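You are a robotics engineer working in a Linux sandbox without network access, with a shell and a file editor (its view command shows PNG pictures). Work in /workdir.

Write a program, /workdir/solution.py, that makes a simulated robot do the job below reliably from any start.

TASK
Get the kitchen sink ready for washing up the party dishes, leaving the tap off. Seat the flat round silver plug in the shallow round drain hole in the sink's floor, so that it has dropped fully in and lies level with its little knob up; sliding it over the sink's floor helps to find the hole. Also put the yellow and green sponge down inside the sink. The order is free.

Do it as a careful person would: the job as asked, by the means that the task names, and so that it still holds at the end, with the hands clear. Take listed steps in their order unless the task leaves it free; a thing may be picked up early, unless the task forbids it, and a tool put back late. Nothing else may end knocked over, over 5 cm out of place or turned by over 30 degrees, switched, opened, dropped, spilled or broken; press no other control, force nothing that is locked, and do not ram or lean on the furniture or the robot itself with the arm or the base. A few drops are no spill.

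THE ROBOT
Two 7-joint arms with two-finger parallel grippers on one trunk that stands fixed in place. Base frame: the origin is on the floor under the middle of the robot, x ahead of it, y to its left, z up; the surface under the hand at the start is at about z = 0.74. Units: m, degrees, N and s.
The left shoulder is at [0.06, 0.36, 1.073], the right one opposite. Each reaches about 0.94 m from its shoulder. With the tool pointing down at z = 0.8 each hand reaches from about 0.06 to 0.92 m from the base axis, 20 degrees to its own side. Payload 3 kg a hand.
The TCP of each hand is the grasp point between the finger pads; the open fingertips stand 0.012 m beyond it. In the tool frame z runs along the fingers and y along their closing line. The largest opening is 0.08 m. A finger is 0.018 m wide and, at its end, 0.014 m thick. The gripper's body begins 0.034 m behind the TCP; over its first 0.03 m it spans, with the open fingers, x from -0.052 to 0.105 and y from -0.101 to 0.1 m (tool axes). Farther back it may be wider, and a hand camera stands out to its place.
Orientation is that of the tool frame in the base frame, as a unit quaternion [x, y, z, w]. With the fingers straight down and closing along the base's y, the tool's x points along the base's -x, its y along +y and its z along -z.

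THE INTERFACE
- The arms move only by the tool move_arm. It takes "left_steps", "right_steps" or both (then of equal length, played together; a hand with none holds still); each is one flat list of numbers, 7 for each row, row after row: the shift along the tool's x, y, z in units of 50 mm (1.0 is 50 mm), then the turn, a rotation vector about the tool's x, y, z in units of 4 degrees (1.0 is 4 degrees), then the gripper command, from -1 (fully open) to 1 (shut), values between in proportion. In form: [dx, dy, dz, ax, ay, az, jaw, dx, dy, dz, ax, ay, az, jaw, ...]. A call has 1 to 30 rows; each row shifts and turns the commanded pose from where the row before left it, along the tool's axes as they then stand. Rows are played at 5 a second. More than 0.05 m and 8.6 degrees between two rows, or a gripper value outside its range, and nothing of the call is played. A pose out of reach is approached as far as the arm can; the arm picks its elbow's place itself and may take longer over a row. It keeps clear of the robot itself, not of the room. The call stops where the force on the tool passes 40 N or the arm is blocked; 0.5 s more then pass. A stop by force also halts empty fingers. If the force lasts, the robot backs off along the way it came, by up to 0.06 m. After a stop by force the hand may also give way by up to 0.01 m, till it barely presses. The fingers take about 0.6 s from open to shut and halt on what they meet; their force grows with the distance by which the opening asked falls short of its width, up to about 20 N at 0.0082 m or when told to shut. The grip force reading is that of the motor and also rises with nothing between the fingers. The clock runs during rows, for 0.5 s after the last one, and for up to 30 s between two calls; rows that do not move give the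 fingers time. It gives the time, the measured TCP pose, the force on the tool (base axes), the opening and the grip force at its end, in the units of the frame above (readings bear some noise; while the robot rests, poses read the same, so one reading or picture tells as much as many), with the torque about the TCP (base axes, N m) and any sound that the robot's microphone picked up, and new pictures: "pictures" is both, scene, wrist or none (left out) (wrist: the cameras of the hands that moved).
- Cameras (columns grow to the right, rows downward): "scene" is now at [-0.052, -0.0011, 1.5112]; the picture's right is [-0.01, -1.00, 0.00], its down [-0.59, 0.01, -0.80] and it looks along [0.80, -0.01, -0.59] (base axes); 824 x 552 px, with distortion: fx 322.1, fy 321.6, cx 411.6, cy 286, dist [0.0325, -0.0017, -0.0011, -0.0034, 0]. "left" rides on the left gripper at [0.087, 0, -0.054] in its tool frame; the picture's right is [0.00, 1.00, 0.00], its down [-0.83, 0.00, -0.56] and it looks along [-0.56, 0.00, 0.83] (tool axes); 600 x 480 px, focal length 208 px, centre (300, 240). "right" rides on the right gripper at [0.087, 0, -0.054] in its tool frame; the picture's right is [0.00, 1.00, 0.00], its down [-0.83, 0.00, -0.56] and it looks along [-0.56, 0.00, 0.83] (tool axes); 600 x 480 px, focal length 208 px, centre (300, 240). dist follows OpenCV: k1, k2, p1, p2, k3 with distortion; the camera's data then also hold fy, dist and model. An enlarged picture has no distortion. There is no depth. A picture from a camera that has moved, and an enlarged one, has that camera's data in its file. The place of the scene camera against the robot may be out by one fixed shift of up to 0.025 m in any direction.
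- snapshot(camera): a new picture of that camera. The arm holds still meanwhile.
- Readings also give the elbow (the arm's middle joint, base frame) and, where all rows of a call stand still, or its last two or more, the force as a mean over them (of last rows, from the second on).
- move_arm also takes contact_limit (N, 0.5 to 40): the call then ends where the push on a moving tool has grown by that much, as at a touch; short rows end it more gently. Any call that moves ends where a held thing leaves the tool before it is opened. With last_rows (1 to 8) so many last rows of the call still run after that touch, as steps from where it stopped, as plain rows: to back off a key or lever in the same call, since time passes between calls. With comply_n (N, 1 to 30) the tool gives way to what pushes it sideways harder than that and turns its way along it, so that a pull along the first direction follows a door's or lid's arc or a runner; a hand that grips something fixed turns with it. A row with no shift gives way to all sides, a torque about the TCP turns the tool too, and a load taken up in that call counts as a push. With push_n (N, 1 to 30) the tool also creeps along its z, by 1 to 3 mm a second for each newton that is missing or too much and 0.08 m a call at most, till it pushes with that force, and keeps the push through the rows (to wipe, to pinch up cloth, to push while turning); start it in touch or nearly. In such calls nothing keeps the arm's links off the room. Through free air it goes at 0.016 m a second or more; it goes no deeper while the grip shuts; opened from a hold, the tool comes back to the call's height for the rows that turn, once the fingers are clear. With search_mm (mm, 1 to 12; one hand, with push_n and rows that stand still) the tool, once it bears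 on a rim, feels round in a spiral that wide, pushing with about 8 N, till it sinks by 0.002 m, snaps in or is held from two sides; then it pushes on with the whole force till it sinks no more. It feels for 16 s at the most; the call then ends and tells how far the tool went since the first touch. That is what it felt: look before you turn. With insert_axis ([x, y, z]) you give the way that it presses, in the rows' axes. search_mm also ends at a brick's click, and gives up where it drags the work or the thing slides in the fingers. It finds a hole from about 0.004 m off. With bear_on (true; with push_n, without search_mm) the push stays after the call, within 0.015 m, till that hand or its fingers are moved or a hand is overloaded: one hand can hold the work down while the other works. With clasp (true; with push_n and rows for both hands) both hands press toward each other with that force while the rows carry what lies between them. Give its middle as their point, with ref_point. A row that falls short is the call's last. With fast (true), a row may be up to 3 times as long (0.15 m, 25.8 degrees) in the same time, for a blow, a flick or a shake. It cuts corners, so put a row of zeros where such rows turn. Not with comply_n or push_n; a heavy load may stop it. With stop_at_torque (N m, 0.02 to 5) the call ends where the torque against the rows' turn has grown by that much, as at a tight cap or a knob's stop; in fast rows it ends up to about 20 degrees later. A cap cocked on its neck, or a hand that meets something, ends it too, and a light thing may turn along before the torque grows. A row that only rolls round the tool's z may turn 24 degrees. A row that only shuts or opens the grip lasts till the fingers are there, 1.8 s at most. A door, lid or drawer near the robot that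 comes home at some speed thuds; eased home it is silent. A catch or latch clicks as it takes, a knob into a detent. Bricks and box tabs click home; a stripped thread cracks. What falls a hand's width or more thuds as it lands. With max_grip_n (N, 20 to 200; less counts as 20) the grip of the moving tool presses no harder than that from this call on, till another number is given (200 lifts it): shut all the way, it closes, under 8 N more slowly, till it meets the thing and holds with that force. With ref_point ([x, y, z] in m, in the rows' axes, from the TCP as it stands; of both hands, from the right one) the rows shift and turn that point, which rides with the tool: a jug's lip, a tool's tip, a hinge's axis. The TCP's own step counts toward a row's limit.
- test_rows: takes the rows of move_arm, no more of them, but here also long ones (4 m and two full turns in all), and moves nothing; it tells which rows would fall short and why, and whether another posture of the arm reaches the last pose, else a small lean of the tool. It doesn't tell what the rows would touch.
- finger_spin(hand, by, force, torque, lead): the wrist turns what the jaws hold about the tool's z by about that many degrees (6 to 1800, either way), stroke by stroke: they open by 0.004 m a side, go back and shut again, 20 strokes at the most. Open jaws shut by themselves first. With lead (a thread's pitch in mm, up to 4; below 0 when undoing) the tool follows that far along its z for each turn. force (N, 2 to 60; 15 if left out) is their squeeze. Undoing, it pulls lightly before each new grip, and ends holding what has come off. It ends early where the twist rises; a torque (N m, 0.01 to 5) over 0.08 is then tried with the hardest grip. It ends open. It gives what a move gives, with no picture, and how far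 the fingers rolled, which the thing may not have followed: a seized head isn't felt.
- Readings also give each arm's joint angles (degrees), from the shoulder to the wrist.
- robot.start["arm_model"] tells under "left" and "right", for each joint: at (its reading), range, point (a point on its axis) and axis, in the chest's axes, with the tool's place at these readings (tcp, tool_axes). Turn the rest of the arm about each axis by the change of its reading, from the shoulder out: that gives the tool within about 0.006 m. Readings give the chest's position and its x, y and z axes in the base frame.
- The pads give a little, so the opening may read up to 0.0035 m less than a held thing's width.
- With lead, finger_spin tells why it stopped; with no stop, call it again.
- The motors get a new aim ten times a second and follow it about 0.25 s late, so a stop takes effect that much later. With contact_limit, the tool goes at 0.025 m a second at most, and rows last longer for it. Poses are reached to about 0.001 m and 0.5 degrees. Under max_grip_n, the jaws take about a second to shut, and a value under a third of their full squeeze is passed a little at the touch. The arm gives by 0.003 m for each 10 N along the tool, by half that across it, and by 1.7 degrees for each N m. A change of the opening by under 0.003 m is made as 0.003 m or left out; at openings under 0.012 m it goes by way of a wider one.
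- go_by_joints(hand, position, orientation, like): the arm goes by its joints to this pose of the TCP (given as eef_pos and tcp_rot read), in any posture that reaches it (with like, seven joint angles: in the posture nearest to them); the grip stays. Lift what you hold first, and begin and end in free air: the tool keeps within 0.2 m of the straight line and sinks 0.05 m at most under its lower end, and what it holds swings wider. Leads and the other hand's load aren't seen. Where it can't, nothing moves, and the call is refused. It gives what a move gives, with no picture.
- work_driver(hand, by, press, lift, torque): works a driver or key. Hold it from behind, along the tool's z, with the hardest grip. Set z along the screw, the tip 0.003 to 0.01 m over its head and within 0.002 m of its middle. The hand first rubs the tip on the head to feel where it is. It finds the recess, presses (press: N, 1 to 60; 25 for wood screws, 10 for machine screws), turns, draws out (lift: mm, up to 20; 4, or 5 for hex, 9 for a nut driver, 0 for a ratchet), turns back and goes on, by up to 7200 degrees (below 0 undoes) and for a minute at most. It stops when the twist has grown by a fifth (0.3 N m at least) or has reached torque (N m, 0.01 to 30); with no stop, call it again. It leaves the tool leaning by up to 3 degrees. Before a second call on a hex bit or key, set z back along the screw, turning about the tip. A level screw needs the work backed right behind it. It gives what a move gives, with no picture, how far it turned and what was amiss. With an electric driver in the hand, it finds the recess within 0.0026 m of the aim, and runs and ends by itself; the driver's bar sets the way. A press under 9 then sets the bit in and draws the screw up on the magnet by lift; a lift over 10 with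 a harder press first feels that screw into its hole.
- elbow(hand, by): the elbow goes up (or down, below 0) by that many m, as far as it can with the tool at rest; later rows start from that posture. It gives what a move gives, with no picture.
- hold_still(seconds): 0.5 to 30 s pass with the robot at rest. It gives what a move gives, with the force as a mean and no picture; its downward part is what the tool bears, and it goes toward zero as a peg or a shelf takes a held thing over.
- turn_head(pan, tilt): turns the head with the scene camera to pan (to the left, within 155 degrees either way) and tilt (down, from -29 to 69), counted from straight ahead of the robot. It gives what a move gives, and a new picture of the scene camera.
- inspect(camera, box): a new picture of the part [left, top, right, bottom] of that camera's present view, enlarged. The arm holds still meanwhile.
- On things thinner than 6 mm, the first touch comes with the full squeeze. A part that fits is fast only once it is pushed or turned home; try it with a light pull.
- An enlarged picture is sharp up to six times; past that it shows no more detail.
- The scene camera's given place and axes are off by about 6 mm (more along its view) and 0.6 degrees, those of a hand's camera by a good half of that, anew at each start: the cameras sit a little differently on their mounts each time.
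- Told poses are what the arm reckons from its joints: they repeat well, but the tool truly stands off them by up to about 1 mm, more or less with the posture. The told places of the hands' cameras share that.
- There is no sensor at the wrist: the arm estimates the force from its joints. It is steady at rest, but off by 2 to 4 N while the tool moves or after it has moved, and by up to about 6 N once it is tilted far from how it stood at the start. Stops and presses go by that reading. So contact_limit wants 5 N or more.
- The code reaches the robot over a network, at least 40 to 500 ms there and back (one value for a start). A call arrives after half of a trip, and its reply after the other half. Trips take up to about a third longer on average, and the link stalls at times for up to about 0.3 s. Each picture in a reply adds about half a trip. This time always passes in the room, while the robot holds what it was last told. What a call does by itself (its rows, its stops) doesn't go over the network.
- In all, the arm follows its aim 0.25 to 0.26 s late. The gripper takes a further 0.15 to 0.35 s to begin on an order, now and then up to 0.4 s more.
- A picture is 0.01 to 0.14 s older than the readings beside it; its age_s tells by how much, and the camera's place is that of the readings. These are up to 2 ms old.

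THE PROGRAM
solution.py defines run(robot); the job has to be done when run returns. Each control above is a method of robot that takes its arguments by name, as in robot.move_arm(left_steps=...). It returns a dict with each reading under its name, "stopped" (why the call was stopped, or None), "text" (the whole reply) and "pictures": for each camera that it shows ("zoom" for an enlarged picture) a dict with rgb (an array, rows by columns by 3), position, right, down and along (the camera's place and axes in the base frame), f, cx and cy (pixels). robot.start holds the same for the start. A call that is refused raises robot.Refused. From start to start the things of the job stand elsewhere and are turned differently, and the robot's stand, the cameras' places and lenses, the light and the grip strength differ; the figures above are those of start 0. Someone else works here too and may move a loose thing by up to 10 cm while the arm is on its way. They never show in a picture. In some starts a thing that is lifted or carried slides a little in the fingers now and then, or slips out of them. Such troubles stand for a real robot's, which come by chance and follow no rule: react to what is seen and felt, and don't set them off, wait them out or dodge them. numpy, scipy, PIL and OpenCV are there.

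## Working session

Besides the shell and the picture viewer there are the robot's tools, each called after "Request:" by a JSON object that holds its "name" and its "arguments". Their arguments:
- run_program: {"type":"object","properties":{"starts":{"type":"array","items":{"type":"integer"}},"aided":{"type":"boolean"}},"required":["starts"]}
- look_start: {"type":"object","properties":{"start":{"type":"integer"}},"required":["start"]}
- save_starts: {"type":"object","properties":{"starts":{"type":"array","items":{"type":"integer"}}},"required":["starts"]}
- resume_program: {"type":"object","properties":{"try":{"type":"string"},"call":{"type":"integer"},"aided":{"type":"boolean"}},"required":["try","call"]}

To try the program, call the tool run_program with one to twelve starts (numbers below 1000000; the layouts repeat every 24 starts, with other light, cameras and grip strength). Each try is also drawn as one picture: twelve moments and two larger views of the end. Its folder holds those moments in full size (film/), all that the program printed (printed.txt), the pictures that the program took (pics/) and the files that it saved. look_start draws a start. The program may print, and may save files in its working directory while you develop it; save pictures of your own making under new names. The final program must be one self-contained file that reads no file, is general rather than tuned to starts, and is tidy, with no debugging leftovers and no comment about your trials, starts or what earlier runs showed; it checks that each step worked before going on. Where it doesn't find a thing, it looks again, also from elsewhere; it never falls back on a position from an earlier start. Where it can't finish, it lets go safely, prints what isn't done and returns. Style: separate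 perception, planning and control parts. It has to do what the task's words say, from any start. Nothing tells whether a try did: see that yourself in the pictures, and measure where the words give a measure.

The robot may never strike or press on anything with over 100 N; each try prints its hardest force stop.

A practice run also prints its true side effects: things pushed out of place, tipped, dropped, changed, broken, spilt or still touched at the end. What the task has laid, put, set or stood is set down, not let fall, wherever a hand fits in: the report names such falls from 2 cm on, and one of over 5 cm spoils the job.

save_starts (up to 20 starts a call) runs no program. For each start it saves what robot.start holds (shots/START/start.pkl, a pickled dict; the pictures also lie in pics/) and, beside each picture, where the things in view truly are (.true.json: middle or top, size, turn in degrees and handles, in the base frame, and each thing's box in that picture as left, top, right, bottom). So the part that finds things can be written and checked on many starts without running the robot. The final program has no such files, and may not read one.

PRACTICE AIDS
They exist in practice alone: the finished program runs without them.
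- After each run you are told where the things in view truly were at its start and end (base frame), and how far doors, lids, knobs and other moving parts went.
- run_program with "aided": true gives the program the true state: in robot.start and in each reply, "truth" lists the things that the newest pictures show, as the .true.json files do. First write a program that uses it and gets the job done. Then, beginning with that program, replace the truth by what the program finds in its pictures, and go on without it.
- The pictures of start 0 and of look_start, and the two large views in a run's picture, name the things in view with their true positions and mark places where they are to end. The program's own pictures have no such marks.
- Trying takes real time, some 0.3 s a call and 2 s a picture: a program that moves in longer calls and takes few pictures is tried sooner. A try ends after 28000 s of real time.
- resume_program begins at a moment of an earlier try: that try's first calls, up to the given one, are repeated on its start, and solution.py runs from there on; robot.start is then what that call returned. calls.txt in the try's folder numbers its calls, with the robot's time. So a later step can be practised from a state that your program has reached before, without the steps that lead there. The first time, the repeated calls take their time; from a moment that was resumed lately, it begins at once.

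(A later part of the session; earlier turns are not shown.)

```bash
cd /workdir && sed -n 1,470p solution.py
```

```text
"""Get the kitchen sink ready: seat the plug in the drain and set the sponge down in the bowl.

The head camera finds the sink, the hand cameras measure everything that is touched. A thing
that the hand at the sink cannot take upright is first brought to a free spot on the worktop.
Lengths are in metres and angles in degrees, in the base frame unless said otherwise.
"""
from contextlib import suppress
from dataclasses import dataclass, replace
from itertools import product

import cv2
import numpy as np
from scipy.ndimage import gaussian_filter
from scipy.optimize import minimize
from scipy.spatial.transform import Rotation

# The sink unit, in its own frame: from the middle of the bowl, u toward the wall, v to the left.
WORKTOP_Z = 0.91
FLOOR_Z = 0.74
WORKTOP_FRONT, WALL = -0.32, 0.29
BOWL_HALF = np.array([0.173, 0.218])
BOWL_CORNER = 0.04
RIM_FRONT, RIM_BACK, RIM_SIDE, RIM_HEIGHT = -0.215, 0.28, 0.265, 0.003
DRAIN_UV = np.array([0.03, 0.0])
DRAIN_RADIUS = 0.045
DRAIN_RINGS = [(0.01, 0.018), (0.0205, 0.0285), (0.031, 0.039)]  # bright, black and bright while it is open
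TAP_PIPES = np.array([[[0.235, 0.0, 0.91], [0.235, 0.0, 1.26]],
                      [[0.235, 0.0, 1.26], [0.14, -0.165, 1.26]],
                      [[0.14, -0.165, 1.26], [0.14, -0.165, 1.15]],
                      [[0.235, -0.06, 0.96], [0.235, -0.06, 1.09]]])
TAP_RADIUS = 0.025

# The things to be handled.
PLUG, SPONGE = "plug", "sponge"
PLUG_RADIUS, PLUG_HEIGHT = 0.034, 0.027
PLUG_CIRCLES = [(PLUG_RADIUS, 0.002), (0.028, 0.005), (0.009, 0.024)]  # radius and height: edge, shoulder, knob
UNDERSIDE_CIRCLES = [(PLUG_RADIUS, 0.0015), (0.027, 0.008), (0.006, 0.0085)]  # edge, hollow, stub
OVERTURNED_TILT, OVERTURNED_MIDDLE = 138, 0.026  # leaning on its knob: the tilt, and the height of the disc's middle
SPONGE_SIZES = [(0.092, 0.062, 0.032), (0.092, 0.032, 0.062), (0.062, 0.032, 0.092)]  # as it may lie


# ------------------------------------------------------------------------------------------------
# Geometry
# ------------------------------------------------------------------------------------------------

def heading(angle):
    """The horizontal unit vector at this angle from the base's x."""
    return np.array([np.cos(np.radians(angle)), np.sin(np.radians(angle))])


def bearing(vector):
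    return float(np.degrees(np.arctan2(vector[1], vector[0])))


def plane_axes(angle):
    """The two horizontal axes, as rows, of a frame turned by this angle."""
    return np.array([heading(angle), heading(angle + 90)])


def lifted(xy, z):
    xy = np.asarray(xy, float)
    return np.concatenate([xy, np.full(xy.shape[:-1] + (1,), z)], axis=-1)


def distance(a, b):
    return np.linalg.norm(np.asarray(a) - b, axis=-1)


def segment_distance(points, a, b):
    share = np.clip((points - a) @ (b - a) / max((b - a) @ (b - a), 1e-9), 0, 1)
    return distance(points, a + share[..., None] * (b - a))


@dataclass(frozen=True)
class Sink:
    centre: np.ndarray
    yaw: float

    @property
    def drain(self):
        return self.world(DRAIN_UV)

    def world(self, uv):
        return self.centre + np.asarray(uv) @ plane_axes(self.yaw)

    def local(self, xy):
        return (np.asarray(xy) - self.centre) @ plane_axes(self.yaw).T

    def with_drain_at(self, xy):
        return replace(self, centre=self.centre + xy - self.drain)

    def inside_bowl(self, xy):
        """How far inside the bowl's walls these points are; below zero outside."""
        over = np.abs(self.local(xy)) - (BOWL_HALF - BOWL_CORNER)
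        return BOWL_CORNER - np.linalg.norm(np.maximum(over, 0), axis=-1) - np.minimum(over.max(-1), 0)

    def inside_rim(self, xy):
        """How far inside the outer edge of the steel rim these points are."""
        u, v = np.moveaxis(self.local(xy), -1, 0)
        return np.minimum(np.minimum(u - RIM_FRONT, RIM_BACK - u), RIM_SIDE - np.abs(v))

    def on_rim(self, xy):
        """Whether a plug here would rest on the rim, beside the bowl or before it."""
        return bool(self.inside_rim(xy) > -0.015 and self.inside_bowl(xy) < 0 and self.local(xy)[0] < BOWL_HALF[0])

    def inside_worktop(self, xy):
        """How far these points are from the worktop's front edge and from the wall."""
        u = self.local(xy)[..., 0]
        return np.minimum(u - WORKTOP_FRONT, WALL - u)

    def surface(self, xy):
        return FLOOR_Z if self.inside_bowl(xy) > 0 else WORKTOP_Z


@dataclass(frozen=True)
class Thing:
    kind: str
    xy: np.ndarray
    base: float  # height of the surface that it lies on
    size: tuple  # length, width, height
    yaw: float = 0.0  # of its length; of an overturned plug, toward its raised edge
    overturned: bool = False

    @property
    def radius(self):
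        return PLUG_RADIUS if self.kind == PLUG else np.hypot(*self.size[:2]) / 2

    @property
    def in_bowl(self):
        return self.base == FLOOR_Z

    def corners(self):
        outline = self.xy + np.array(list(product((-0.5, 0.5), repeat=2))) * self.size[:2] @ plane_axes(self.yaw)
        return np.vstack([lifted(outline, self.base), lifted(outline, self.base + self.size[2])])


def turn_between(before, after):
    """How far a thing's length has turned."""
    return (after.yaw - before.yaw + 90) % 180 - 90


# ------------------------------------------------------------------------------------------------
# Perception
# ------------------------------------------------------------------------------------------------

class View:
    """A picture with its camera, moved by offset. Convex bodies given as hidden_by are masked out."""

    def __init__(self, picture, offset=0.0, hidden_by=()):
        self.rgb = np.float32(picture["rgb"])
        self.origin = np.array(picture["position"], float) + offset
        self.axes = np.array([picture[name] for name in ("right", "down", "along")], float)
        self.focal = np.array([picture["f"], picture.get("fy", picture["f"])], float)
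        self.middle = np.array([picture["cx"], picture["cy"]], float)
        self.distortion = picture.get("dist", np.zeros(5))
        self.open = np.ones(self.rgb.shape[:2], np.uint8)
        for corners in hidden_by:
            cv2.fillConvexPoly(self.open, cv2.convexHull(np.int32(self.project(corners))), 0)

    def project(self, points):
        x, y, depth = np.moveaxis((points - self.origin) @ self.axes.T, -1, 0)
        x, y = np.clip(np.array([x, y]) / np.maximum(depth, 1e-4), -4, 4)
        k1, k2, p1, p2, k3 = self.distortion
        r2 = np.minimum(x * x + y * y, 4)
        gain = 1 + k1 * r2 + k2 * r2 ** 2 + k3 * r2 ** 3
        bent = np.stack([x * gain + 2 * p1 * x * y + p2 * (r2 + 2 * x * x),
                         y * gain + 2 * p2 * x * y + p1 * (r2 + 2 * y * y)], axis=-1)
        return self.middle + self.focal * bent

    def pixel_size(self, point):
        return distance(point, self.origin) / self.focal[0]

    def cast(self, points, z):
        """Where the lines of sight through these points meet the level z."""
        rays = points - self.origin
        return self.origin[:2] + rays[..., :2] * (z - self.origin[2]) / rays[..., 2:]


class Patch:
    """A square of a level surface, resampled from a view as if seen from straight above."""

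    def __init__(self, view, centre, half, z, cell=None):
        self.view, self.z = view, z
        self.cell = cell or float(np.clip(view.pixel_size(lifted(centre, z)), 0.0005, 0.003))
        steps = np.arange(-half, half, self.cell)
        self.xy = centre + np.stack(np.meshgrid(steps, steps, indexing="ij"), axis=-1)
        pixels = np.float32(view.project(lifted(self.xy, z)))
        self.rgb = cv2.remap(view.rgb, pixels, None, cv2.INTER_LINEAR, borderMode=cv2.BORDER_REPLICATE)
        self.seen = cv2.remap(view.open, pixels, None, cv2.INTER_NEAREST) > 0
        red, green, blue = np.moveaxis(np.log(cv2.GaussianBlur(self.rgb, (0, 0), 0.8) + 8), -1, 0)
        self.brightness, self.warmth, self.greenness = green, red - blue, 2 * green - red - blue

    def offsets(self, reach):
        """The offsets of a kernel's cells from its middle."""
        steps = np.arange(-np.ceil(reach / self.cell), np.ceil(reach / self.cell) + 1) * self.cell
        return np.stack(np.meshgrid(steps, steps, indexing="ij"), axis=-1)

    def annulus(self, inner, outer):
        radius = distance(self.offsets(outer + self.cell), 0)
        return np.clip(np.minimum(radius - inner, outer - radius) / self.cell + 0.5, 0, 1)

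    def average(self, field, kernel, least_seen=0.5):
        """The kernel's mean of the field around every cell, over the cells that are seen."""
        def total(image, weights):
            return cv2.filter2D(np.float32(image), -1, np.float32(weights), borderType=cv2.BORDER_CONSTANT)
        weights = np.abs(kernel)
        seen = np.maximum(total(self.seen, weights), least_seen * weights.sum())
        return total(field * self.seen, kernel) / seen

    def peak(self, score, allowed=True):
        """The place and the value of the highest score."""
        score = np.where(allowed, score, -np.inf)
        index = np.unravel_index(np.argmax(score), score.shape)
        return self.xy[index], float(score[index])

    def look_up(self, field, xy):
        """The field's values at these points."""
        cells = np.clip(np.int32(np.round((xy - self.xy[0, 0]) / self.cell)), 0, len(field) - 1)
        return field[cells[..., 0], cells[..., 1]]

    def fill(self, outline):
        """The share of each cell that the convex hull of these points covers."""
        cells = (outline - self.xy[0, 0])[:, ::-1] / self.cell
        mask = np.zeros(self.seen.shape, np.uint8)
        cv2.fillConvexPoly(mask, cv2.convexHull(np.int32(np.round(cells * 16))), 255, cv2.LINE_AA, 4)
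        return mask / np.float32(255)

    def level(self, field, where, percentile=50):
        values = field[where & self.seen]
        return float(np.percentile(values, percentile)) if values.size else 0.0


def opened(mask, cells):
    return cv2.morphologyEx(np.uint8(mask), cv2.MORPH_OPEN, np.ones((cells, cells), np.uint8)) > 0


def closed(mask, cells):
    return cv2.morphologyEx(np.uint8(mask), cv2.MORPH_CLOSE, np.ones((cells, cells), np.uint8)) > 0


def wood_mask(patch, where):
    """Wood is told from steel by its warmth, judged against the warmest part of this region."""
    typical = patch.level(patch.warmth, where, 70)
    return patch.warmth > max(typical - 0.36, 0.5 * typical)


def sponge_mask(patch):
    """Its green and its yellow both have more green than the mean of red and blue."""
    return patch.greenness > patch.level(patch.greenness, patch.seen, 30) + 0.35


def sponge_spot(patch):
    return closed(opened(sponge_mask(patch), 3), 5) & patch.seen


def cloth_mask(patch):
    blue = patch.warmth < -0.25
    return closed(opened(blue, 3), int(0.04 / patch.cell))


def edge_field(patch):
    """For every cell, a complex number at twice the angle of the slope: of size 1 on a clear edge, 0 on none."""
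    image = np.log(cv2.GaussianBlur(patch.rgb, (0, 0), 0.7) + 25)
    slope = cv2.Sobel(image, cv2.CV_32F, 0, 1) / 8 + 1j * cv2.Sobel(image, cv2.CV_32F, 1, 0) / 8
    return (slope ** 2).mean(-1) / ((np.abs(slope) ** 2).mean(-1) + 0.06 ** 2)


def roundness(patch, radius):
    """For every cell, how well edges follow a circle of this radius around it: 0 to 1."""
    width = max(0.002, 1.5 * patch.cell)
    edges = edge_field(patch)
    ring = patch.annulus(radius - width / 2, radius + width / 2)
    offsets = patch.offsets(radius + width / 2 + patch.cell)
    twice = 2 * np.arctan2(offsets[..., 1], offsets[..., 0])
    along = patch.average(edges.real, ring * np.cos(twice)) + patch.average(edges.imag, ring * np.sin(twice))
    return along * 2 / np.pi


def drain_edges(patch, edges, drain):
    """The cells whose edges run round the drain."""
    outward = (patch.view.cast(lifted(patch.xy, patch.z), FLOOR_Z) - drain) @ [1, 1j]
    return (np.abs(outward) < DRAIN_RADIUS + 0.003) & (np.abs(np.angle(edges * outward.conj() ** 2)) < 0.6)


def underside_match(patch, allowed, open_drain):
    """For a lattice of the allowed cells, how well edges follow the circles of an overturned plug, and at what yaw."""
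    stride = max(round(0.001 / patch.cell), int(np.sqrt(allowed.sum() / 10000)), 1)
    lattice = tuple(stride * index for index in np.nonzero(allowed[::stride, ::stride]))
    edges = edge_field(patch) * patch.seen
    if open_drain is not None:
        edges[drain_edges(patch, edges, open_drain)] = 0
    edges = gaussian_filter(edges, stride / 2)
    middles, yaws = lifted(patch.xy[lattice], patch.z)[:, None], np.arange(0, 360, 10)
    totals = np.zeros((len(middles), len(yaws)))
    for (column, yaw), (radius, height) in product(enumerate(yaws), UNDERSIDE_CIRCLES):
        circle = lifted(radius * heading(np.arange(0, 360, 15)).T, height)
        circle = Rotation.from_euler("yz", [OVERTURNED_TILT, yaw], degrees=True).apply(circle)
        outline = patch.view.cast(middles + circle, patch.z)
        tangent = (np.roll(outline, 1, 1) - np.roll(outline, -1, 1)) @ [1, 1j]
        wanted = -tangent.conj() / tangent
        wanted -= wanted.mean(1, keepdims=True)  # so that straight edges count for nothing
        totals[:, column] += (patch.look_up(edges, outline) * wanted).real.mean(1)
    score, yaw = np.zeros((2,) + allowed.shape)
    score[lattice], yaw[lattice] = totals.max(1), yaws[totals.argmax(1)]
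    return score, yaw


def find_sink(view):
    """Match the outline of the steel rim in the wooden worktop."""
    patch = Patch(view, np.array([0.75, 0.0]), 1.0, WORKTOP_Z, 0.007)
    wood = wood_mask(patch, distance(patch.xy, [0.6, 0.0]) < 0.45)
    offsets = patch.offsets(0.5)
    best, best_score = None, 0.6
    for yaw in np.arange(-70, 70.1, 1.0):
        model = Sink(np.zeros(2), yaw)
        depth = model.inside_rim(offsets)
        beside = (depth < 0) & (model.local(offsets)[..., 0] < RIM_BACK - 0.05)
        steel = patch.average(~wood, (depth > 0) & (depth < 0.03), 0.8)
        around = patch.average(wood, beside * ((depth > -0.03) * 1.0 + (depth > -0.09)), 0.8)
        centre, score = patch.peak(steel + around - 1)
        if score > best_score:
            best, best_score = Sink(centre, yaw), score
    return best


def search_area(sink, patch, near, reach, in_bowl):
    """The cells of the bowl's floor, or of the worktop, within reach of a point."""
    if in_bowl:
        rim_level = min(WORKTOP_Z, patch.view.origin[2])
        past_rim = sink.inside_bowl(patch.view.cast(lifted(patch.xy, patch.z), rim_level)) > 0
        surface = (sink.inside_bowl(patch.xy) > 0.01) & past_rim
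    else:
        surface = (sink.inside_worktop(patch.xy) > 0) & (sink.inside_bowl(patch.xy) < 0)
    return surface & patch.seen & (distance(patch.xy, near) < reach)


def find_drain(view, sink, reach, least_showing=0.8):
    """The middle of the drain's black ring, unless too much of it is covered."""
    patch = Patch(view, sink.drain, reach + 0.06, FLOOR_Z)
    dark = patch.brightness < patch.level(patch.brightness, patch.seen) - 0.7
    inside, ring, outside = (patch.average(dark, patch.annulus(*radii)) for radii in DRAIN_RINGS)
    xy, best = patch.peak(ring - (inside + outside) / 2, distance(patch.xy, sink.drain) < reach)
    return xy if best > least_showing else None


def grey_spot(patch, sink):
    """For every cell, how much it looks like the middle of a grey disc that lies on the wood."""
    worktop = (sink.inside_worktop(patch.xy) > 0) & (sink.inside_rim(patch.xy) < 0)
    wood = wood_mask(patch, worktop)
    dark = patch.brightness < patch.level(patch.brightness, wood & worktop) - 0.9
    grey = worktop & ~(wood | dark | sponge_mask(patch) | cloth_mask(patch))
    return (patch.average(grey, patch.annulus(-1, PLUG_RADIUS - 0.003), 0.8)
            - patch.average(grey, patch.annulus(PLUG_RADIUS + 0.001, PLUG_RADIUS + 0.013)))


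def plug_matches(view, sink, near, reach, in_bowl, overturned):
    """The three plugs that fit the picture best, the very best first, each after its score."""
    base = FLOOR_Z if in_bowl else WORKTOP_Z + RIM_HEIGHT * sink.on_rim(near)
    patch = Patch(view, near, reach + 0.06, base + (OVERTURNED_MIDDLE if overturned else 0))
    allowed = search_area(sink, patch, near, reach, in_bowl)
    open_drain = find_drain(view, sink, 0.008, 0.45) if in_bowl else None
    if open_drain is not None:
        allowed &= distance(patch.xy, sink.drain) > 0.018
    if overturned:
        score, yaws = underside_match(patch, allowed, open_drain)
    else:
        score = sum(roundness(Patch(view, near, reach + 0.06, base + height, patch.cell), radius)
                    for radius, height in PLUG_CIRCLES)
        yaws = np.zeros_like(score)
    if not in_bowl:
        score += np.maximum(grey_spot(patch, sink), 0)
    size = (2 * PLUG_RADIUS, 2 * PLUG_RADIUS, 2 * OVERTURNED_MIDDLE if overturned else PLUG_HEIGHT)
    matches = []
    for _ in range(3):
        xy, best = patch.peak(score, allowed)
        matches.append((best, Thing(PLUG, xy, base, size, patch.look_up(yaws, xy), overturned)))
        allowed &= distance(patch.xy, xy) > PLUG_RADIUS
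    return matches


def find_plug(view, sink, near, reach, in_bowl, least_score=1.15):
    score, plug = plug_matches(view, sink, near, reach, in_bowl, False)[0]
    return plug if score > least_score else None


def identify_plug(view, sink, near, in_bowl):
    """The plug in an enlarged picture of this place, upright or overturned, whichever fits better."""
    matches = [plug_matches(view, sink, near, 0.015, in_bowl, overturned)[0] for overturned in (False, True)]
    score, plug = max(matches, key=lambda match: match[0])
    if in_bowl:
        least_score = 0.9 if plug.overturned else 1.15
    else:
        least_score = 0.9 if sink.on_rim(plug.xy) else 1.35  # only on wood does its grey add to the score
    return plug if score > least_score else None


def sponge_misfit(patch, spot, sponge):
    """How badly the sponge's outline, as the camera would see it, matches the spot: 0 to 1."""
    outline = patch.fill(patch.view.cast(sponge.corners(), patch.z)) * patch.seen
    return 1 - np.minimum(outline, spot).sum() / max(np.maximum(outline, spot).sum(), 1)


def find_sponge(view, sink, near, reach, in_bowl):
    """Fit a box to the largest green and yellow spot."""
    base = FLOOR_Z if in_bowl else WORKTOP_Z
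    patch = Patch(view, near, reach + 0.1, base + 0.02)
    count, labels = cv2.connectedComponents(np.uint8(sponge_spot(patch)))
    area = search_area(sink, patch, near, reach, in_bowl)
    sizes = np.bincount(labels[area], minlength=count)[1:] * patch.cell ** 2
    if not sizes.size or sizes.max() < 0.001:
        return None
    middle = patch.xy[labels == 1 + np.argmax(sizes)].mean(0)
    patch = Patch(view, middle, 0.12, base + 0.02, max(patch.cell, 0.001))
    spot = sponge_spot(patch)

    def sponge(size, values):
        return Thing(SPONGE, middle + values[:2] / 1000, base, size, values[2])

    def misfit(values, size):
        return sponge_misfit(patch, spot, sponge(size, values))

    fits = []
    for handicap, size in zip((0, 0.12, 0.12), SPONGE_SIZES):
        start = min((np.array([0.0, 0.0, yaw]) for yaw in range(0, 180, 10)), key=lambda v: misfit(v, size))
        fit = minimize(misfit, start, (size,), "Nelder-Mead",
                       options=dict(initial_simplex=start + 8 * np.eye(4, 3), xatol=0.3, fatol=0.001))
        fits.append((fit.fun + handicap, sponge(size, fit.x)))
    error, best = min(fits, key=lambda fit: fit[0])
    return best if error < 0.45 else None


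def find_again(view, sink, thing):
    """The thing as it is seen from close by, if it still lies about where it did."""
    if thing.kind == PLUG:
        return find_plug(view, sink, thing.xy, 0.04, thing.in_bowl, 0.4)
    return find_sponge(view, sink, thing.xy, 0.04, thing.in_bowl)


def lies_in_place(view, sink, thing):
    """Whether the thing is where it was, seen from so near that only a part of it shows."""
    if thing.kind == PLUG:
        return find_plug(view, sink, thing.xy, 0.007, thing.in_bowl, 0.3) is not None
    patch = Patch(view, thing.xy, 0.12, thing.base + 0.02, 0.001)
    return sponge_misfit(patch, sponge_spot(patch), thing) < 0.36


class WorktopMap:
    """What else is on the worktop: whatever is neither wood, sink nor flat cloth may stand tall."""

    def __init__(self, view, sink, centre, things):
        self.patch = patch = Patch(view, centre, 0.5, WORKTOP_Z, 0.004)
        worktop = patch.seen & (sink.inside_worktop(patch.xy) > 0.01) & (sink.inside_rim(patch.xy) < -0.008)
        for thing in things:
            outline = patch.fill(view.cast(thing.corners(), WORKTOP_Z))
            worktop &= cv2.dilate(outline, np.ones((3, 3))) == 0
        glare = patch.rgb.min(-1) > 200
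        covered = opened(worktop & ~wood_mask(patch, worktop) & ~glare, 4)
        cloth = cv2.dilate(np.uint8(cloth_mask(patch) & worktop), np.ones((9, 9))) > 0
        self._to_covered = self._distances(covered)
        self._to_tall = self._distances(opened(covered & ~cloth, 4))
        self._to_unseen = self._distances(~patch.seen)

    def _distances(self, mask):
        outside, inside = (cv2.distanceTransform(np.uint8(m), cv2.DIST_L2, 5) for m in (~mask, mask))
        return np.clip((outside - inside) * self.patch.cell, -1, 1)

    def to_covered(self, xy):
        return self.patch.look_up(self._to_covered, xy)

    def to_tall(self, xy):
```

```bash
cd /workdir && sed -n 471,900p solution.py
```

```text
        return self.patch.look_up(self._to_tall, xy)

    def to_unseen(self, xy):
        return self.patch.look_up(self._to_unseen, xy)


# ------------------------------------------------------------------------------------------------
# Planning
# ------------------------------------------------------------------------------------------------

SIDES = ("left", "right")
SHOULDER = {"left": np.array([0.06, 0.36, 1.073]), "right": np.array([0.06, -0.36, 1.073])}
INWARD = {"left": -1, "right": 1}
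UPPER_ARM, FOREARM, WRIST_OFFSET, HAND_LENGTH = 0.3266, 0.3928, 0.088, 0.207
SPAN_MIN, SPAN_EASY, SPAN_MAX = 0.22, 0.695, 0.719  # from shoulder to wrist
YAW_MIDDLE, YAW_PLAY = 45, 155  # the last joint's range, counted inward from the arm's bearing
FINGERTIP, FINGER_HALF_WIDTH, FINGER_OUTSIDE = 0.012, 0.009, 0.054

# Balls (x, y, z, radius) that enclose the gripper, its camera and the wrist, in the tool frame.
HAND_BALLS = np.array(
    [[0, y, z, radius] for z, radius in ((-0.052, 0.022), (-0.08, 0.028))
     for y in np.linspace(radius - 0.102, 0.102 - radius, 7)]
    + [[-0.038, 0, -0.06, 0.018], [0.087, 0, -0.055, 0.022], [0.055, 0, -0.08, 0.015]]
    + [[0, 0, z, 0.05] for z in (-0.14, -0.2, -0.25)])

CLUTTER_TOP = 1.14  # nothing on the worktop is taken to be taller
TRAVEL_Z = 1.2
ABOVE_RIM_Z = 1.0
HOVER = 0.06
LEAST_GAP, GOOD_GAP = 0.008, 0.05
PITCHES = (0, 10, -10, 20, -20, 30, -30, 40, -40, 45, -45, 50, -50)
CARRY, TURN_OVER, SLIDE, DRAG = "carry", "turn over", "slide", "drag"
SLIDE_REACH, DRAG_STROKE = 0.015, 0.08
SWEEP_U, SWEEP_Z = (-0.12, -0.235), 0.929  # out over the bowl's front rim, with the fingertips just clear of it
DETOUR_COST, DRAG_COST = 0.06, 0.15  # costs are counted like missing clearance


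@dataclass(frozen=True)
class Pose:
    """The hand points down with its camera opposite to yaw, then pitches its fingers toward yaw."""
    position: np.ndarray
    yaw: float
    pitch: float = 0.0

    @property
    def rotation(self):
        return Rotation.from_euler("yz", [180 - self.pitch, self.yaw], degrees=True)

    @property
    def xy(self):
        return self.position[:2]

    @property
    def z(self):
        return self.position[2]

    def at_height(self, z):
        return replace(self, position=lifted(self.xy, z))

    def raised(self, height):
        return self.at_height(self.z + height)

    def shifted(self, offset):
        return replace(self, position=lifted(self.xy + offset, self.z))

    def steps_to(self, goal, length, angle):
        """Evenly spaced poses up to the goal, at most this far and this much turned from each other."""
        turn = np.array([goal.yaw - self.yaw, goal.pitch - self.pitch])
        count = int(np.ceil(max(distance(goal.position, self.position) / length, np.linalg.norm(turn) / angle)))
        return [Pose(self.position + share * (goal.position - self.position), *([self.yaw, self.pitch] + share * turn))
                for share in np.arange(1, count + 1) / max(count, 1)]


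@dataclass(frozen=True)
class Move:
    """One handling of a thing from contact to goal: gripped, or dragged under the fingertips."""
    way: str
    side: str
    contact: Pose
    goal: Pose

    def is_like(self, other):
        a, b = self.contact, other.contact
        return ((self.way, self.side, a.pitch) == (other.way, other.side, b.pitch)
                and distance(a.xy, b.xy) < 0.02 and abs(a.yaw - b.yaw) < 40)

    def following(self, before, after):
        """The same move for a thing that is now seen a little elsewhere."""
        shift, rise = after.xy - before.xy, grip_height(after) - grip_height(before)
        contact = self.contact.shifted(shift).raised(rise)
        if self.way in (CARRY, TURN_OVER):
            turned = replace(contact, yaw=contact.yaw + turn_between(before, after))
            return replace(self, contact=turned, goal=self.goal.raised(rise))
        return replace(self, contact=contact, goal=self.goal.shifted(shift))


def arm_bearing(side, xy):
    return bearing(xy - SHOULDER[side][:2])


def yaw_strain(side, xy, yaw):
    """How far this yaw turns the last joint from the middle of its range."""
    return yaw - arm_bearing(side, xy) - INWARD[side] * YAW_MIDDLE


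def arm_pose(side, position, yaw, pitch=0.0):
    """The pose with its yaw counted the way that the arm's last joint has to turn."""
    return Pose(position, yaw - 360 * np.round(yaw_strain(side, position[:2], yaw) / 360), pitch)


def wrist_point(side, pose):
    along = pose.rotation.as_matrix()[:, 2]
    outward = lifted(heading(arm_bearing(side, pose.xy - HAND_LENGTH * along[:2])), 0)
    outward -= (outward @ along) * along
    return pose.position - HAND_LENGTH * along - WRIST_OFFSET * outward / np.linalg.norm(outward)


def span(side, pose):
    return distance(wrist_point(side, pose), SHOULDER[side])


def in_reach(side, pose):
    return SPAN_MIN < span(side, pose) < SPAN_MAX + 0.002 and abs(yaw_strain(side, pose.xy, pose.yaw)) < YAW_PLAY


def pulled_in(side, pose, limit=SPAN_EASY):
    """The pose, drawn toward the shoulder until the arm reaches it with ease."""
    while span(side, pose) > limit:
        pose = pose.shifted(-0.005 * heading(arm_bearing(side, pose.xy)))
    return pose


def arm_balls(side, pose):
    """Balls that enclose the wrist and the forearm, with the elbow up."""
    wrist = wrist_point(side, pose)
    length = min(distance(wrist, SHOULDER[side]), SPAN_MAX)
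    back = (SHOULDER[side] - wrist) / distance(wrist, SHOULDER[side])
    left = lifted(heading(arm_bearing(side, wrist[:2]) + 90), 0)
    rise = np.arccos(np.clip((FOREARM ** 2 + length ** 2 - UPPER_ARM ** 2) / (2 * FOREARM * length), -1, 1))
    rise += np.radians(12)  # the forearm's axis passes above the elbow
    forearm = np.cos(rise) * back + np.sin(rise) * np.cross(left, back)
    balls = [[*(wrist + share * forearm), 0.055] for share in (0, 0.07, 0.14, 0.21, 0.28)]
    return np.array(balls + [[*(wrist + INWARD[side] * 0.085 * left + share * forearm), 0.045] for share in (0, 0.07)])


def hand_balls(pose):
    return np.column_stack([pose.position + pose.rotation.apply(HAND_BALLS[:, :3]), HAND_BALLS[:, 3]])


def shortfall(value, wanted):
    return np.maximum(wanted - value, 0)


def grip_height(thing):
    if thing.overturned:
        return OVERTURNED_MIDDLE + 0.002
    return 0.02 if thing.kind == PLUG else max(0.019, thing.size[2] - 0.025)


def cheapest(options):
    """Pairs of a cost and a choice, sorted by their cost."""
    return sorted(options, key=lambda option: option[0])


class Planner:
    """Chooses hand poses and routes from what is known of the sink, the worktop and the things."""

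    def __init__(self, sink):
        self.sink = sink
        self.side = min(SIDES, key=lambda side: distance(SHOULDER[side][:2], sink.drain))
        self.worktop = None
        self.things = {}

    # Clearance

    def fixture_gap(self, balls):
        xy, z = balls[:, :2], balls[:, 2]
        local = np.column_stack([self.sink.local(xy), z])
        beside = np.maximum(self.sink.inside_bowl(xy), WORKTOP_FRONT - local[:, 0])
        above = z - WORKTOP_Z - RIM_HEIGHT
        worktop = np.where(beside > 0, np.hypot(beside, np.maximum(above, 0)), above)
        tap = np.min([segment_distance(local, *pipe) for pipe in TAP_PIPES], axis=0) - TAP_RADIUS
        return (np.min([worktop, z - FLOOR_Z, WALL - local[:, 0], tap], axis=0) - balls[:, 3]).min()

    def clutter_gap(self, balls):
        if self.worktop is None:
            return GOOD_GAP
        return (np.maximum(self.worktop.to_tall(balls[:, :2]), balls[:, 2] - CLUTTER_TOP) - balls[:, 3]).min()

    def gap(self, side, pose):
        hand = hand_balls(pose)
        return min(self.fixture_gap(np.vstack([hand, arm_balls(side, pose)])), self.clutter_gap(hand))

    def route_gap(self, side, route):
        poses = [pose for a, b in zip(route, route[1:]) for pose in a.steps_to(b, 0.02, 10)]
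        return min(self.gap(side, pose) for pose in poses + route[-1:])

    def neighbour_gap(self, kind, xy):
        """How far these points are from the other thing."""
        gaps = [distance(xy, other.xy) - other.radius for other in self.things.values() if other.kind != kind]
        return gaps[0] if gaps else np.ones(np.shape(xy)[:-1])

    def finger_gap(self, kind, pose):
        """The room that the open fingertips have beside the thing."""
        tips = pose.xy + np.outer([-1, 1], (FINGER_OUTSIDE - FINGER_HALF_WIDTH) * heading(pose.yaw + 90))
        gap = self.neighbour_gap(kind, tips)
        if self.worktop is not None:
            gap = np.minimum(gap, self.worktop.to_covered(tips))
        return gap.min() - FINGER_HALF_WIDTH

    def cost(self, side, pose):
        """How awkward a pose is; infinite where the arm cannot take it."""
        if not in_reach(side, pose):
            return np.inf
        gap = self.gap(side, pose)
        if gap < LEAST_GAP:
            return np.inf
        return (1.5 * shortfall(gap, GOOD_GAP) + 0.2 * shortfall(self.clutter_gap(arm_balls(side, pose)), 0)
                + 2 * shortfall(SPAN_EASY, span(side, pose)) + 0.0005 * abs(pose.pitch)
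                + 0.0002 * shortfall(100, abs(yaw_strain(side, pose.xy, pose.yaw))))

    def open_hand_cost(self, side, pose, kind):
        gap = self.finger_gap(kind, pose)
        return self.cost(side, pose) + shortfall(gap, 0.025) if gap > 0 else np.inf

    # Places to look from and to rest at

    @staticmethod
    def rest_pose(side):
        return Pose(np.array([0.36, -0.42 * INWARD[side], 1.27]), 0.0)

    def bowl_view_pose(self, turned=False):
        xy = self.sink.world([-0.03, 0.0])
        yaw = arm_bearing(self.side, xy) + (180 * INWARD[self.side] if turned else 0)
        return pulled_in(self.side, Pose(lifted(xy, ABOVE_RIM_Z), yaw))

    def worktop_view_pose(self, target):
        """The side and the pose from which a hand camera overlooks this part of the worktop."""
        reaches = {side: distance(SHOULDER[side][:2], target) for side in SIDES}
        side = self.side if reaches[self.side] < 0.8 else min(SIDES, key=reaches.get)
        yaw = arm_bearing(side, target)
        xy = SHOULDER[side][:2] + max(reaches[side] - 0.08, 0.3) * heading(yaw)
        u, v = self.sink.local(xy)
        return side, pulled_in(side, Pose(lifted(self.sink.world([min(u, -0.05), v]), TRAVEL_Z), yaw))

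    def search_spots(self):
        """The bowl and the parts of the worktop that are worth a look."""
        spots = self.sink.world([[0, 0], [-0.22, 0], [-0.08, 0.42], [-0.08, -0.42], [-0.08, 0.75], [-0.08, -0.75]])
        return [spot for spot in spots if min(distance(SHOULDER[side][:2], spot) for side in SIDES) < 1.0]

    # Routes

    def way_up(self, side, pose):
        """From a pose to the height at which the hand travels and turns freely."""
        if pose.z > TRAVEL_Z - 0.01:
            return [pose]
        route = [pose, pulled_in(side, pose.at_height(max(ABOVE_RIM_Z, pose.z)), SPAN_MAX - 0.003)]
        direct = route + [pulled_in(side, route[-1].at_height(TRAVEL_Z))]
        if self.sink.inside_bowl(pose.xy) < 0:
            return direct
        middle = self.bowl_view_pose()
        low = pose.at_height(max(pose.z, FLOOR_Z + 0.1))
        for start in (route, [pose, low, low.shifted(middle.xy - low.xy)]):
            over = start[-1].shifted(middle.xy - start[-1].xy).at_height(ABOVE_RIM_Z)
            if self.route_gap(side, start + [over]) > min(0.02, self.gap(side, pose) - 0.002):
                break
        return start + [over, pulled_in(side, over.at_height(TRAVEL_Z))]

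    def empty_route(self, side, start, goal):
        """Up, across and down again; between poses in or over the bowl, no higher than its rim."""
        up, down = self.way_up(side, start), self.way_up(side, goal)
        if all(len(way) > 1 and self.sink.inside_bowl(way[0].xy) > 0 for way in (up, down)):
            up, down = up[:-1], down[:-1]
        across = [pulled_in(side, pose, SPAN_EASY + 0.005) for pose in up[-1].steps_to(down[-1], 0.2, 35)[:-1]]
        return up[1:] + across + down[::-1]

    def carry_route(self, thing, move):
        """From the grip to a little above the goal, as low as there is room for."""
        if move.way == TURN_OVER:
            return self.turning_route(thing, move)
        side, start, goal = move.side, move.contact, move.goal
        line = np.array([pose.xy for pose in start.steps_to(goal, 0.01, 360)] + [start.xy])
        lift = start.raised(0.025)
        for other in self.things.values():
            if other.kind != thing.kind and distance(line, other.xy).min() < other.radius + thing.radius + 0.01:
                lift = lift.at_height(max(lift.z, start.z + other.base + other.size[2] + 0.015 - thing.base))
        over, end = goal.at_height(lift.z), goal.raised(0.025)
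        routes = [[lift, over, end], [lift, replace(over, yaw=lift.yaw), over, end],
                  [lift] + self.empty_route(side, lift, end)]
        wanted = min(0.02, self.gap(side, start), self.gap(side, goal)) - 0.002
        return next((route for route in routes if self.route_gap(side, route) > wanted), routes[-1])

    def turning_route(self, plug, move):
        """By way of the rim, which catches the plug's low edge and swings it round between the fingers."""
        yaw = self.sink.yaw + move.contact.yaw - plug.yaw
        start, end = (arm_pose(move.side, lifted(self.sink.world([u, 0.0]), SWEEP_Z), yaw) for u in SWEEP_U)
        return (self.carry_route(plug, Move(CARRY, move.side, move.contact, start)) + [start, end]
                + self.carry_route(plug, Move(CARRY, move.side, end, move.goal)))

    def lies_in_bowl(self, kind):
        return kind in self.things and self.things[kind].in_bowl

    # Handling

    @staticmethod
    def grip_poses(side, thing):
        """The sponge is taken across its width, the plug by its knob or, when overturned, across its disc."""
        if thing.kind == PLUG and not thing.overturned:
            yaws = arm_bearing(side, thing.xy) + np.arange(0, 360, 15)
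        else:
            yaws = thing.yaw + np.array([0, 180])
        z = thing.base + grip_height(thing)
        return [arm_pose(side, lifted(thing.xy, z + (0.0025 if pitch else 0)), yaw, pitch)
                for yaw, pitch in product(yaws, PITCHES)]

    @staticmethod
    def drag_poses(side, thing, spot):
        """Fingertips on the near part of the plug's disc, astride its knob, or on the far part of the sponge."""
        poses = []
        for yaw, pitch in product(arm_bearing(side, thing.xy) + np.arange(0, 360, 15), PITCHES):
            if thing.overturned:
                tip = lifted(thing.xy, thing.base + OVERTURNED_MIDDLE)
            elif thing.kind == PLUG:
                away = 0.022 * heading(yaw) * (-np.sign(pitch) or np.sign(heading(yaw) @ (spot - thing.xy)) or 1)
                tip = lifted(thing.xy + away, thing.base + 0.006)
            else:
                tip = lifted(thing.xy + 0.15 * thing.size[1] * heading(bearing(thing.xy - spot)),
                             thing.base + thing.size[2])
            pose = arm_pose(side, tip, yaw, pitch)
            lowest_edge = pose.rotation.apply([np.sign(pitch) * FINGER_HALF_WIDTH, 0, FINGERTIP])
            poses.append(replace(pose, position=tip - lowest_edge))
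        return poses

    def final_poses(self, thing):
        """Poses, with their costs, in which the hand at the sink can leave the thing where it belongs."""
        if thing.kind == PLUG:
            spots = [self.sink.drain]
        else:
            spots = self.sink.world(list(product((-0.06, -0.03, 0, 0.03), (-0.13, -0.11, -0.09, 0.09, 0.11, 0.13))))
        options = []
        for spot, yaw in product(spots, self.sink.yaw + np.arange(0, 360, 15)):
            pose = arm_pose(self.side, lifted(spot, FLOOR_Z + grip_height(thing)), yaw)
            cost = self.open_hand_cost(self.side, pose, thing.kind)
            if thing.kind == SPONGE:
                local = np.abs(plane_axes(yaw) @ (self.sink.drain - spot))
                beside_drain = np.linalg.norm(np.maximum(local - np.array(thing.size[:2]) / 2, 0)) - DRAIN_RADIUS
                cost += 2 * shortfall(beside_drain, 0.03)
            if np.isfinite(cost):
                options.append((cost, pose))
        return options

    def free_spot(self, thing):
        """Where the hand at the sink could take the thing upright, with room all round."""
        if thing.in_bowl:
            spots = self.sink.world(list(product((-0.02, 0.01), np.linspace(-0.07, 0.07, 15))))
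            cost = np.zeros(len(spots))
        else:
            spots = self.worktop.patch.xy[::2, ::2].reshape(-1, 2)
            bare = np.min([self.worktop.to_covered(spots), self.worktop.to_unseen(spots),
                           self.sink.inside_worktop(spots) - 0.02, -self.sink.inside_rim(spots) + 0.02], axis=0)
            cost = 3 * shortfall(bare, 0.08) + shortfall(self.worktop.to_tall(spots), 0.15)
        reach = distance(spots, SHOULDER[self.side][:2])
        cost += 2 * (shortfall(0.75, reach) + shortfall(reach, 0.38))
        cost += 2 * shortfall(self.neighbour_gap(thing.kind, spots), 0.09) + 0.1 * distance(spots, thing.xy)
        return spots[np.argmin(cost)]

    def is_at_drain(self, kind, xy):
        return kind == PLUG and distance(xy, self.sink.drain) < SLIDE_REACH

    def moves(self, thing):
        """The best ways of bringing the thing home, or a step nearer to that, the very best first."""
        finals = cheapest(self.final_poses(thing))
        if self.is_at_drain(thing.kind, thing.xy) and not thing.overturned:
            return [Move(SLIDE, self.side, goal.shifted(thing.xy - goal.xy), goal) for _, goal in finals]
        spot = self.free_spot(thing)
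        stroke = (spot - thing.xy) * min(1, DRAG_STROKE / max(distance(spot, thing.xy), 1e-6))
        carries, drags = [], []
        for side in SIDES:
            for pose in self.grip_poses(side, thing):
                cost = self.open_hand_cost(side, pose, thing.kind)
                if np.isfinite(cost) and side == self.side and pose.pitch == 0 and finals:
                    extra, goal = cheapest([(extra + 0.0001 * abs(goal.yaw - pose.yaw), goal)
                                            for extra, goal in finals])[0]
                    way = TURN_OVER if thing.overturned else CARRY
                    carries.append((cost + extra - finals[0][0], Move(way, side, pose, goal)))
                else:
                    carries += self.shifts(CARRY, side, pose, spot - thing.xy, cost + DETOUR_COST)
            for pose in self.drag_poses(side, thing, spot):
                drags += self.shifts(DRAG, side, pose, stroke, self.cost(side, pose) + DRAG_COST)
        return [move for _, move in cheapest(cheapest(carries)[:20] + cheapest(drags)[:10])]

    def shifts(self, way, side, pose, offset, cost):
        """The move by the whole offset, else by as much of it as the arm can do in this posture."""
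        for share in (1, 0.7, 0.4) if np.isfinite(cost) else ():
            goal = pose.shifted(share * offset)
            extra = self.cost(side, goal)
            if np.isfinite(extra) and share * np.linalg.norm(offset) > 0.015:
                return [(cost + 0.3 * extra + 0.1 * (1 - share), Move(way, side, pose, goal))]
        return []


# ------------------------------------------------------------------------------------------------
# Control
# ------------------------------------------------------------------------------------------------

OPEN, HALF_OPEN, ASTRIDE_KNOB, SHUT = -1.0, 0.0, 0.25, 1.0
ROWS_PER_CALL, ROW_SHIFT, ROW_TURN = 30, 0.05, 4.0
FAST, SLOW, CREEP = 0.04, 0.01, 0.003  # length of a row
TOUCH_FORCE, GUARD_FORCE = 6, 12
EMPTY_WIDTH = 0.004
HELD_WIDTH = {PLUG: (0.014, 0.025), SPONGE: (EMPTY_WIDTH, 0.07)}
DISC_WIDTH = (0.058, 0.072)
DRAG_DEPTH = {PLUG: 0.005, SPONGE: 0.012}
SEAT_TOLERANCE = 0.002
ROUNDS, ATTEMPTS = 2, 12


class Mishap(Exception):
    """A step did not go as planned; the thing has to be looked for and taken anew."""


class Arm:
    """Moves one arm through poses and keeps track of the pose that it was last told."""

    def __init__(self, robot, side):
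        self.robot, self.side = robot, side
        self.reading = robot.start
        self.jaw = OPEN
        self.aim = self.measured
        self.camera_offset = np.zeros(3)  # from its told place, in the tool's axes
```

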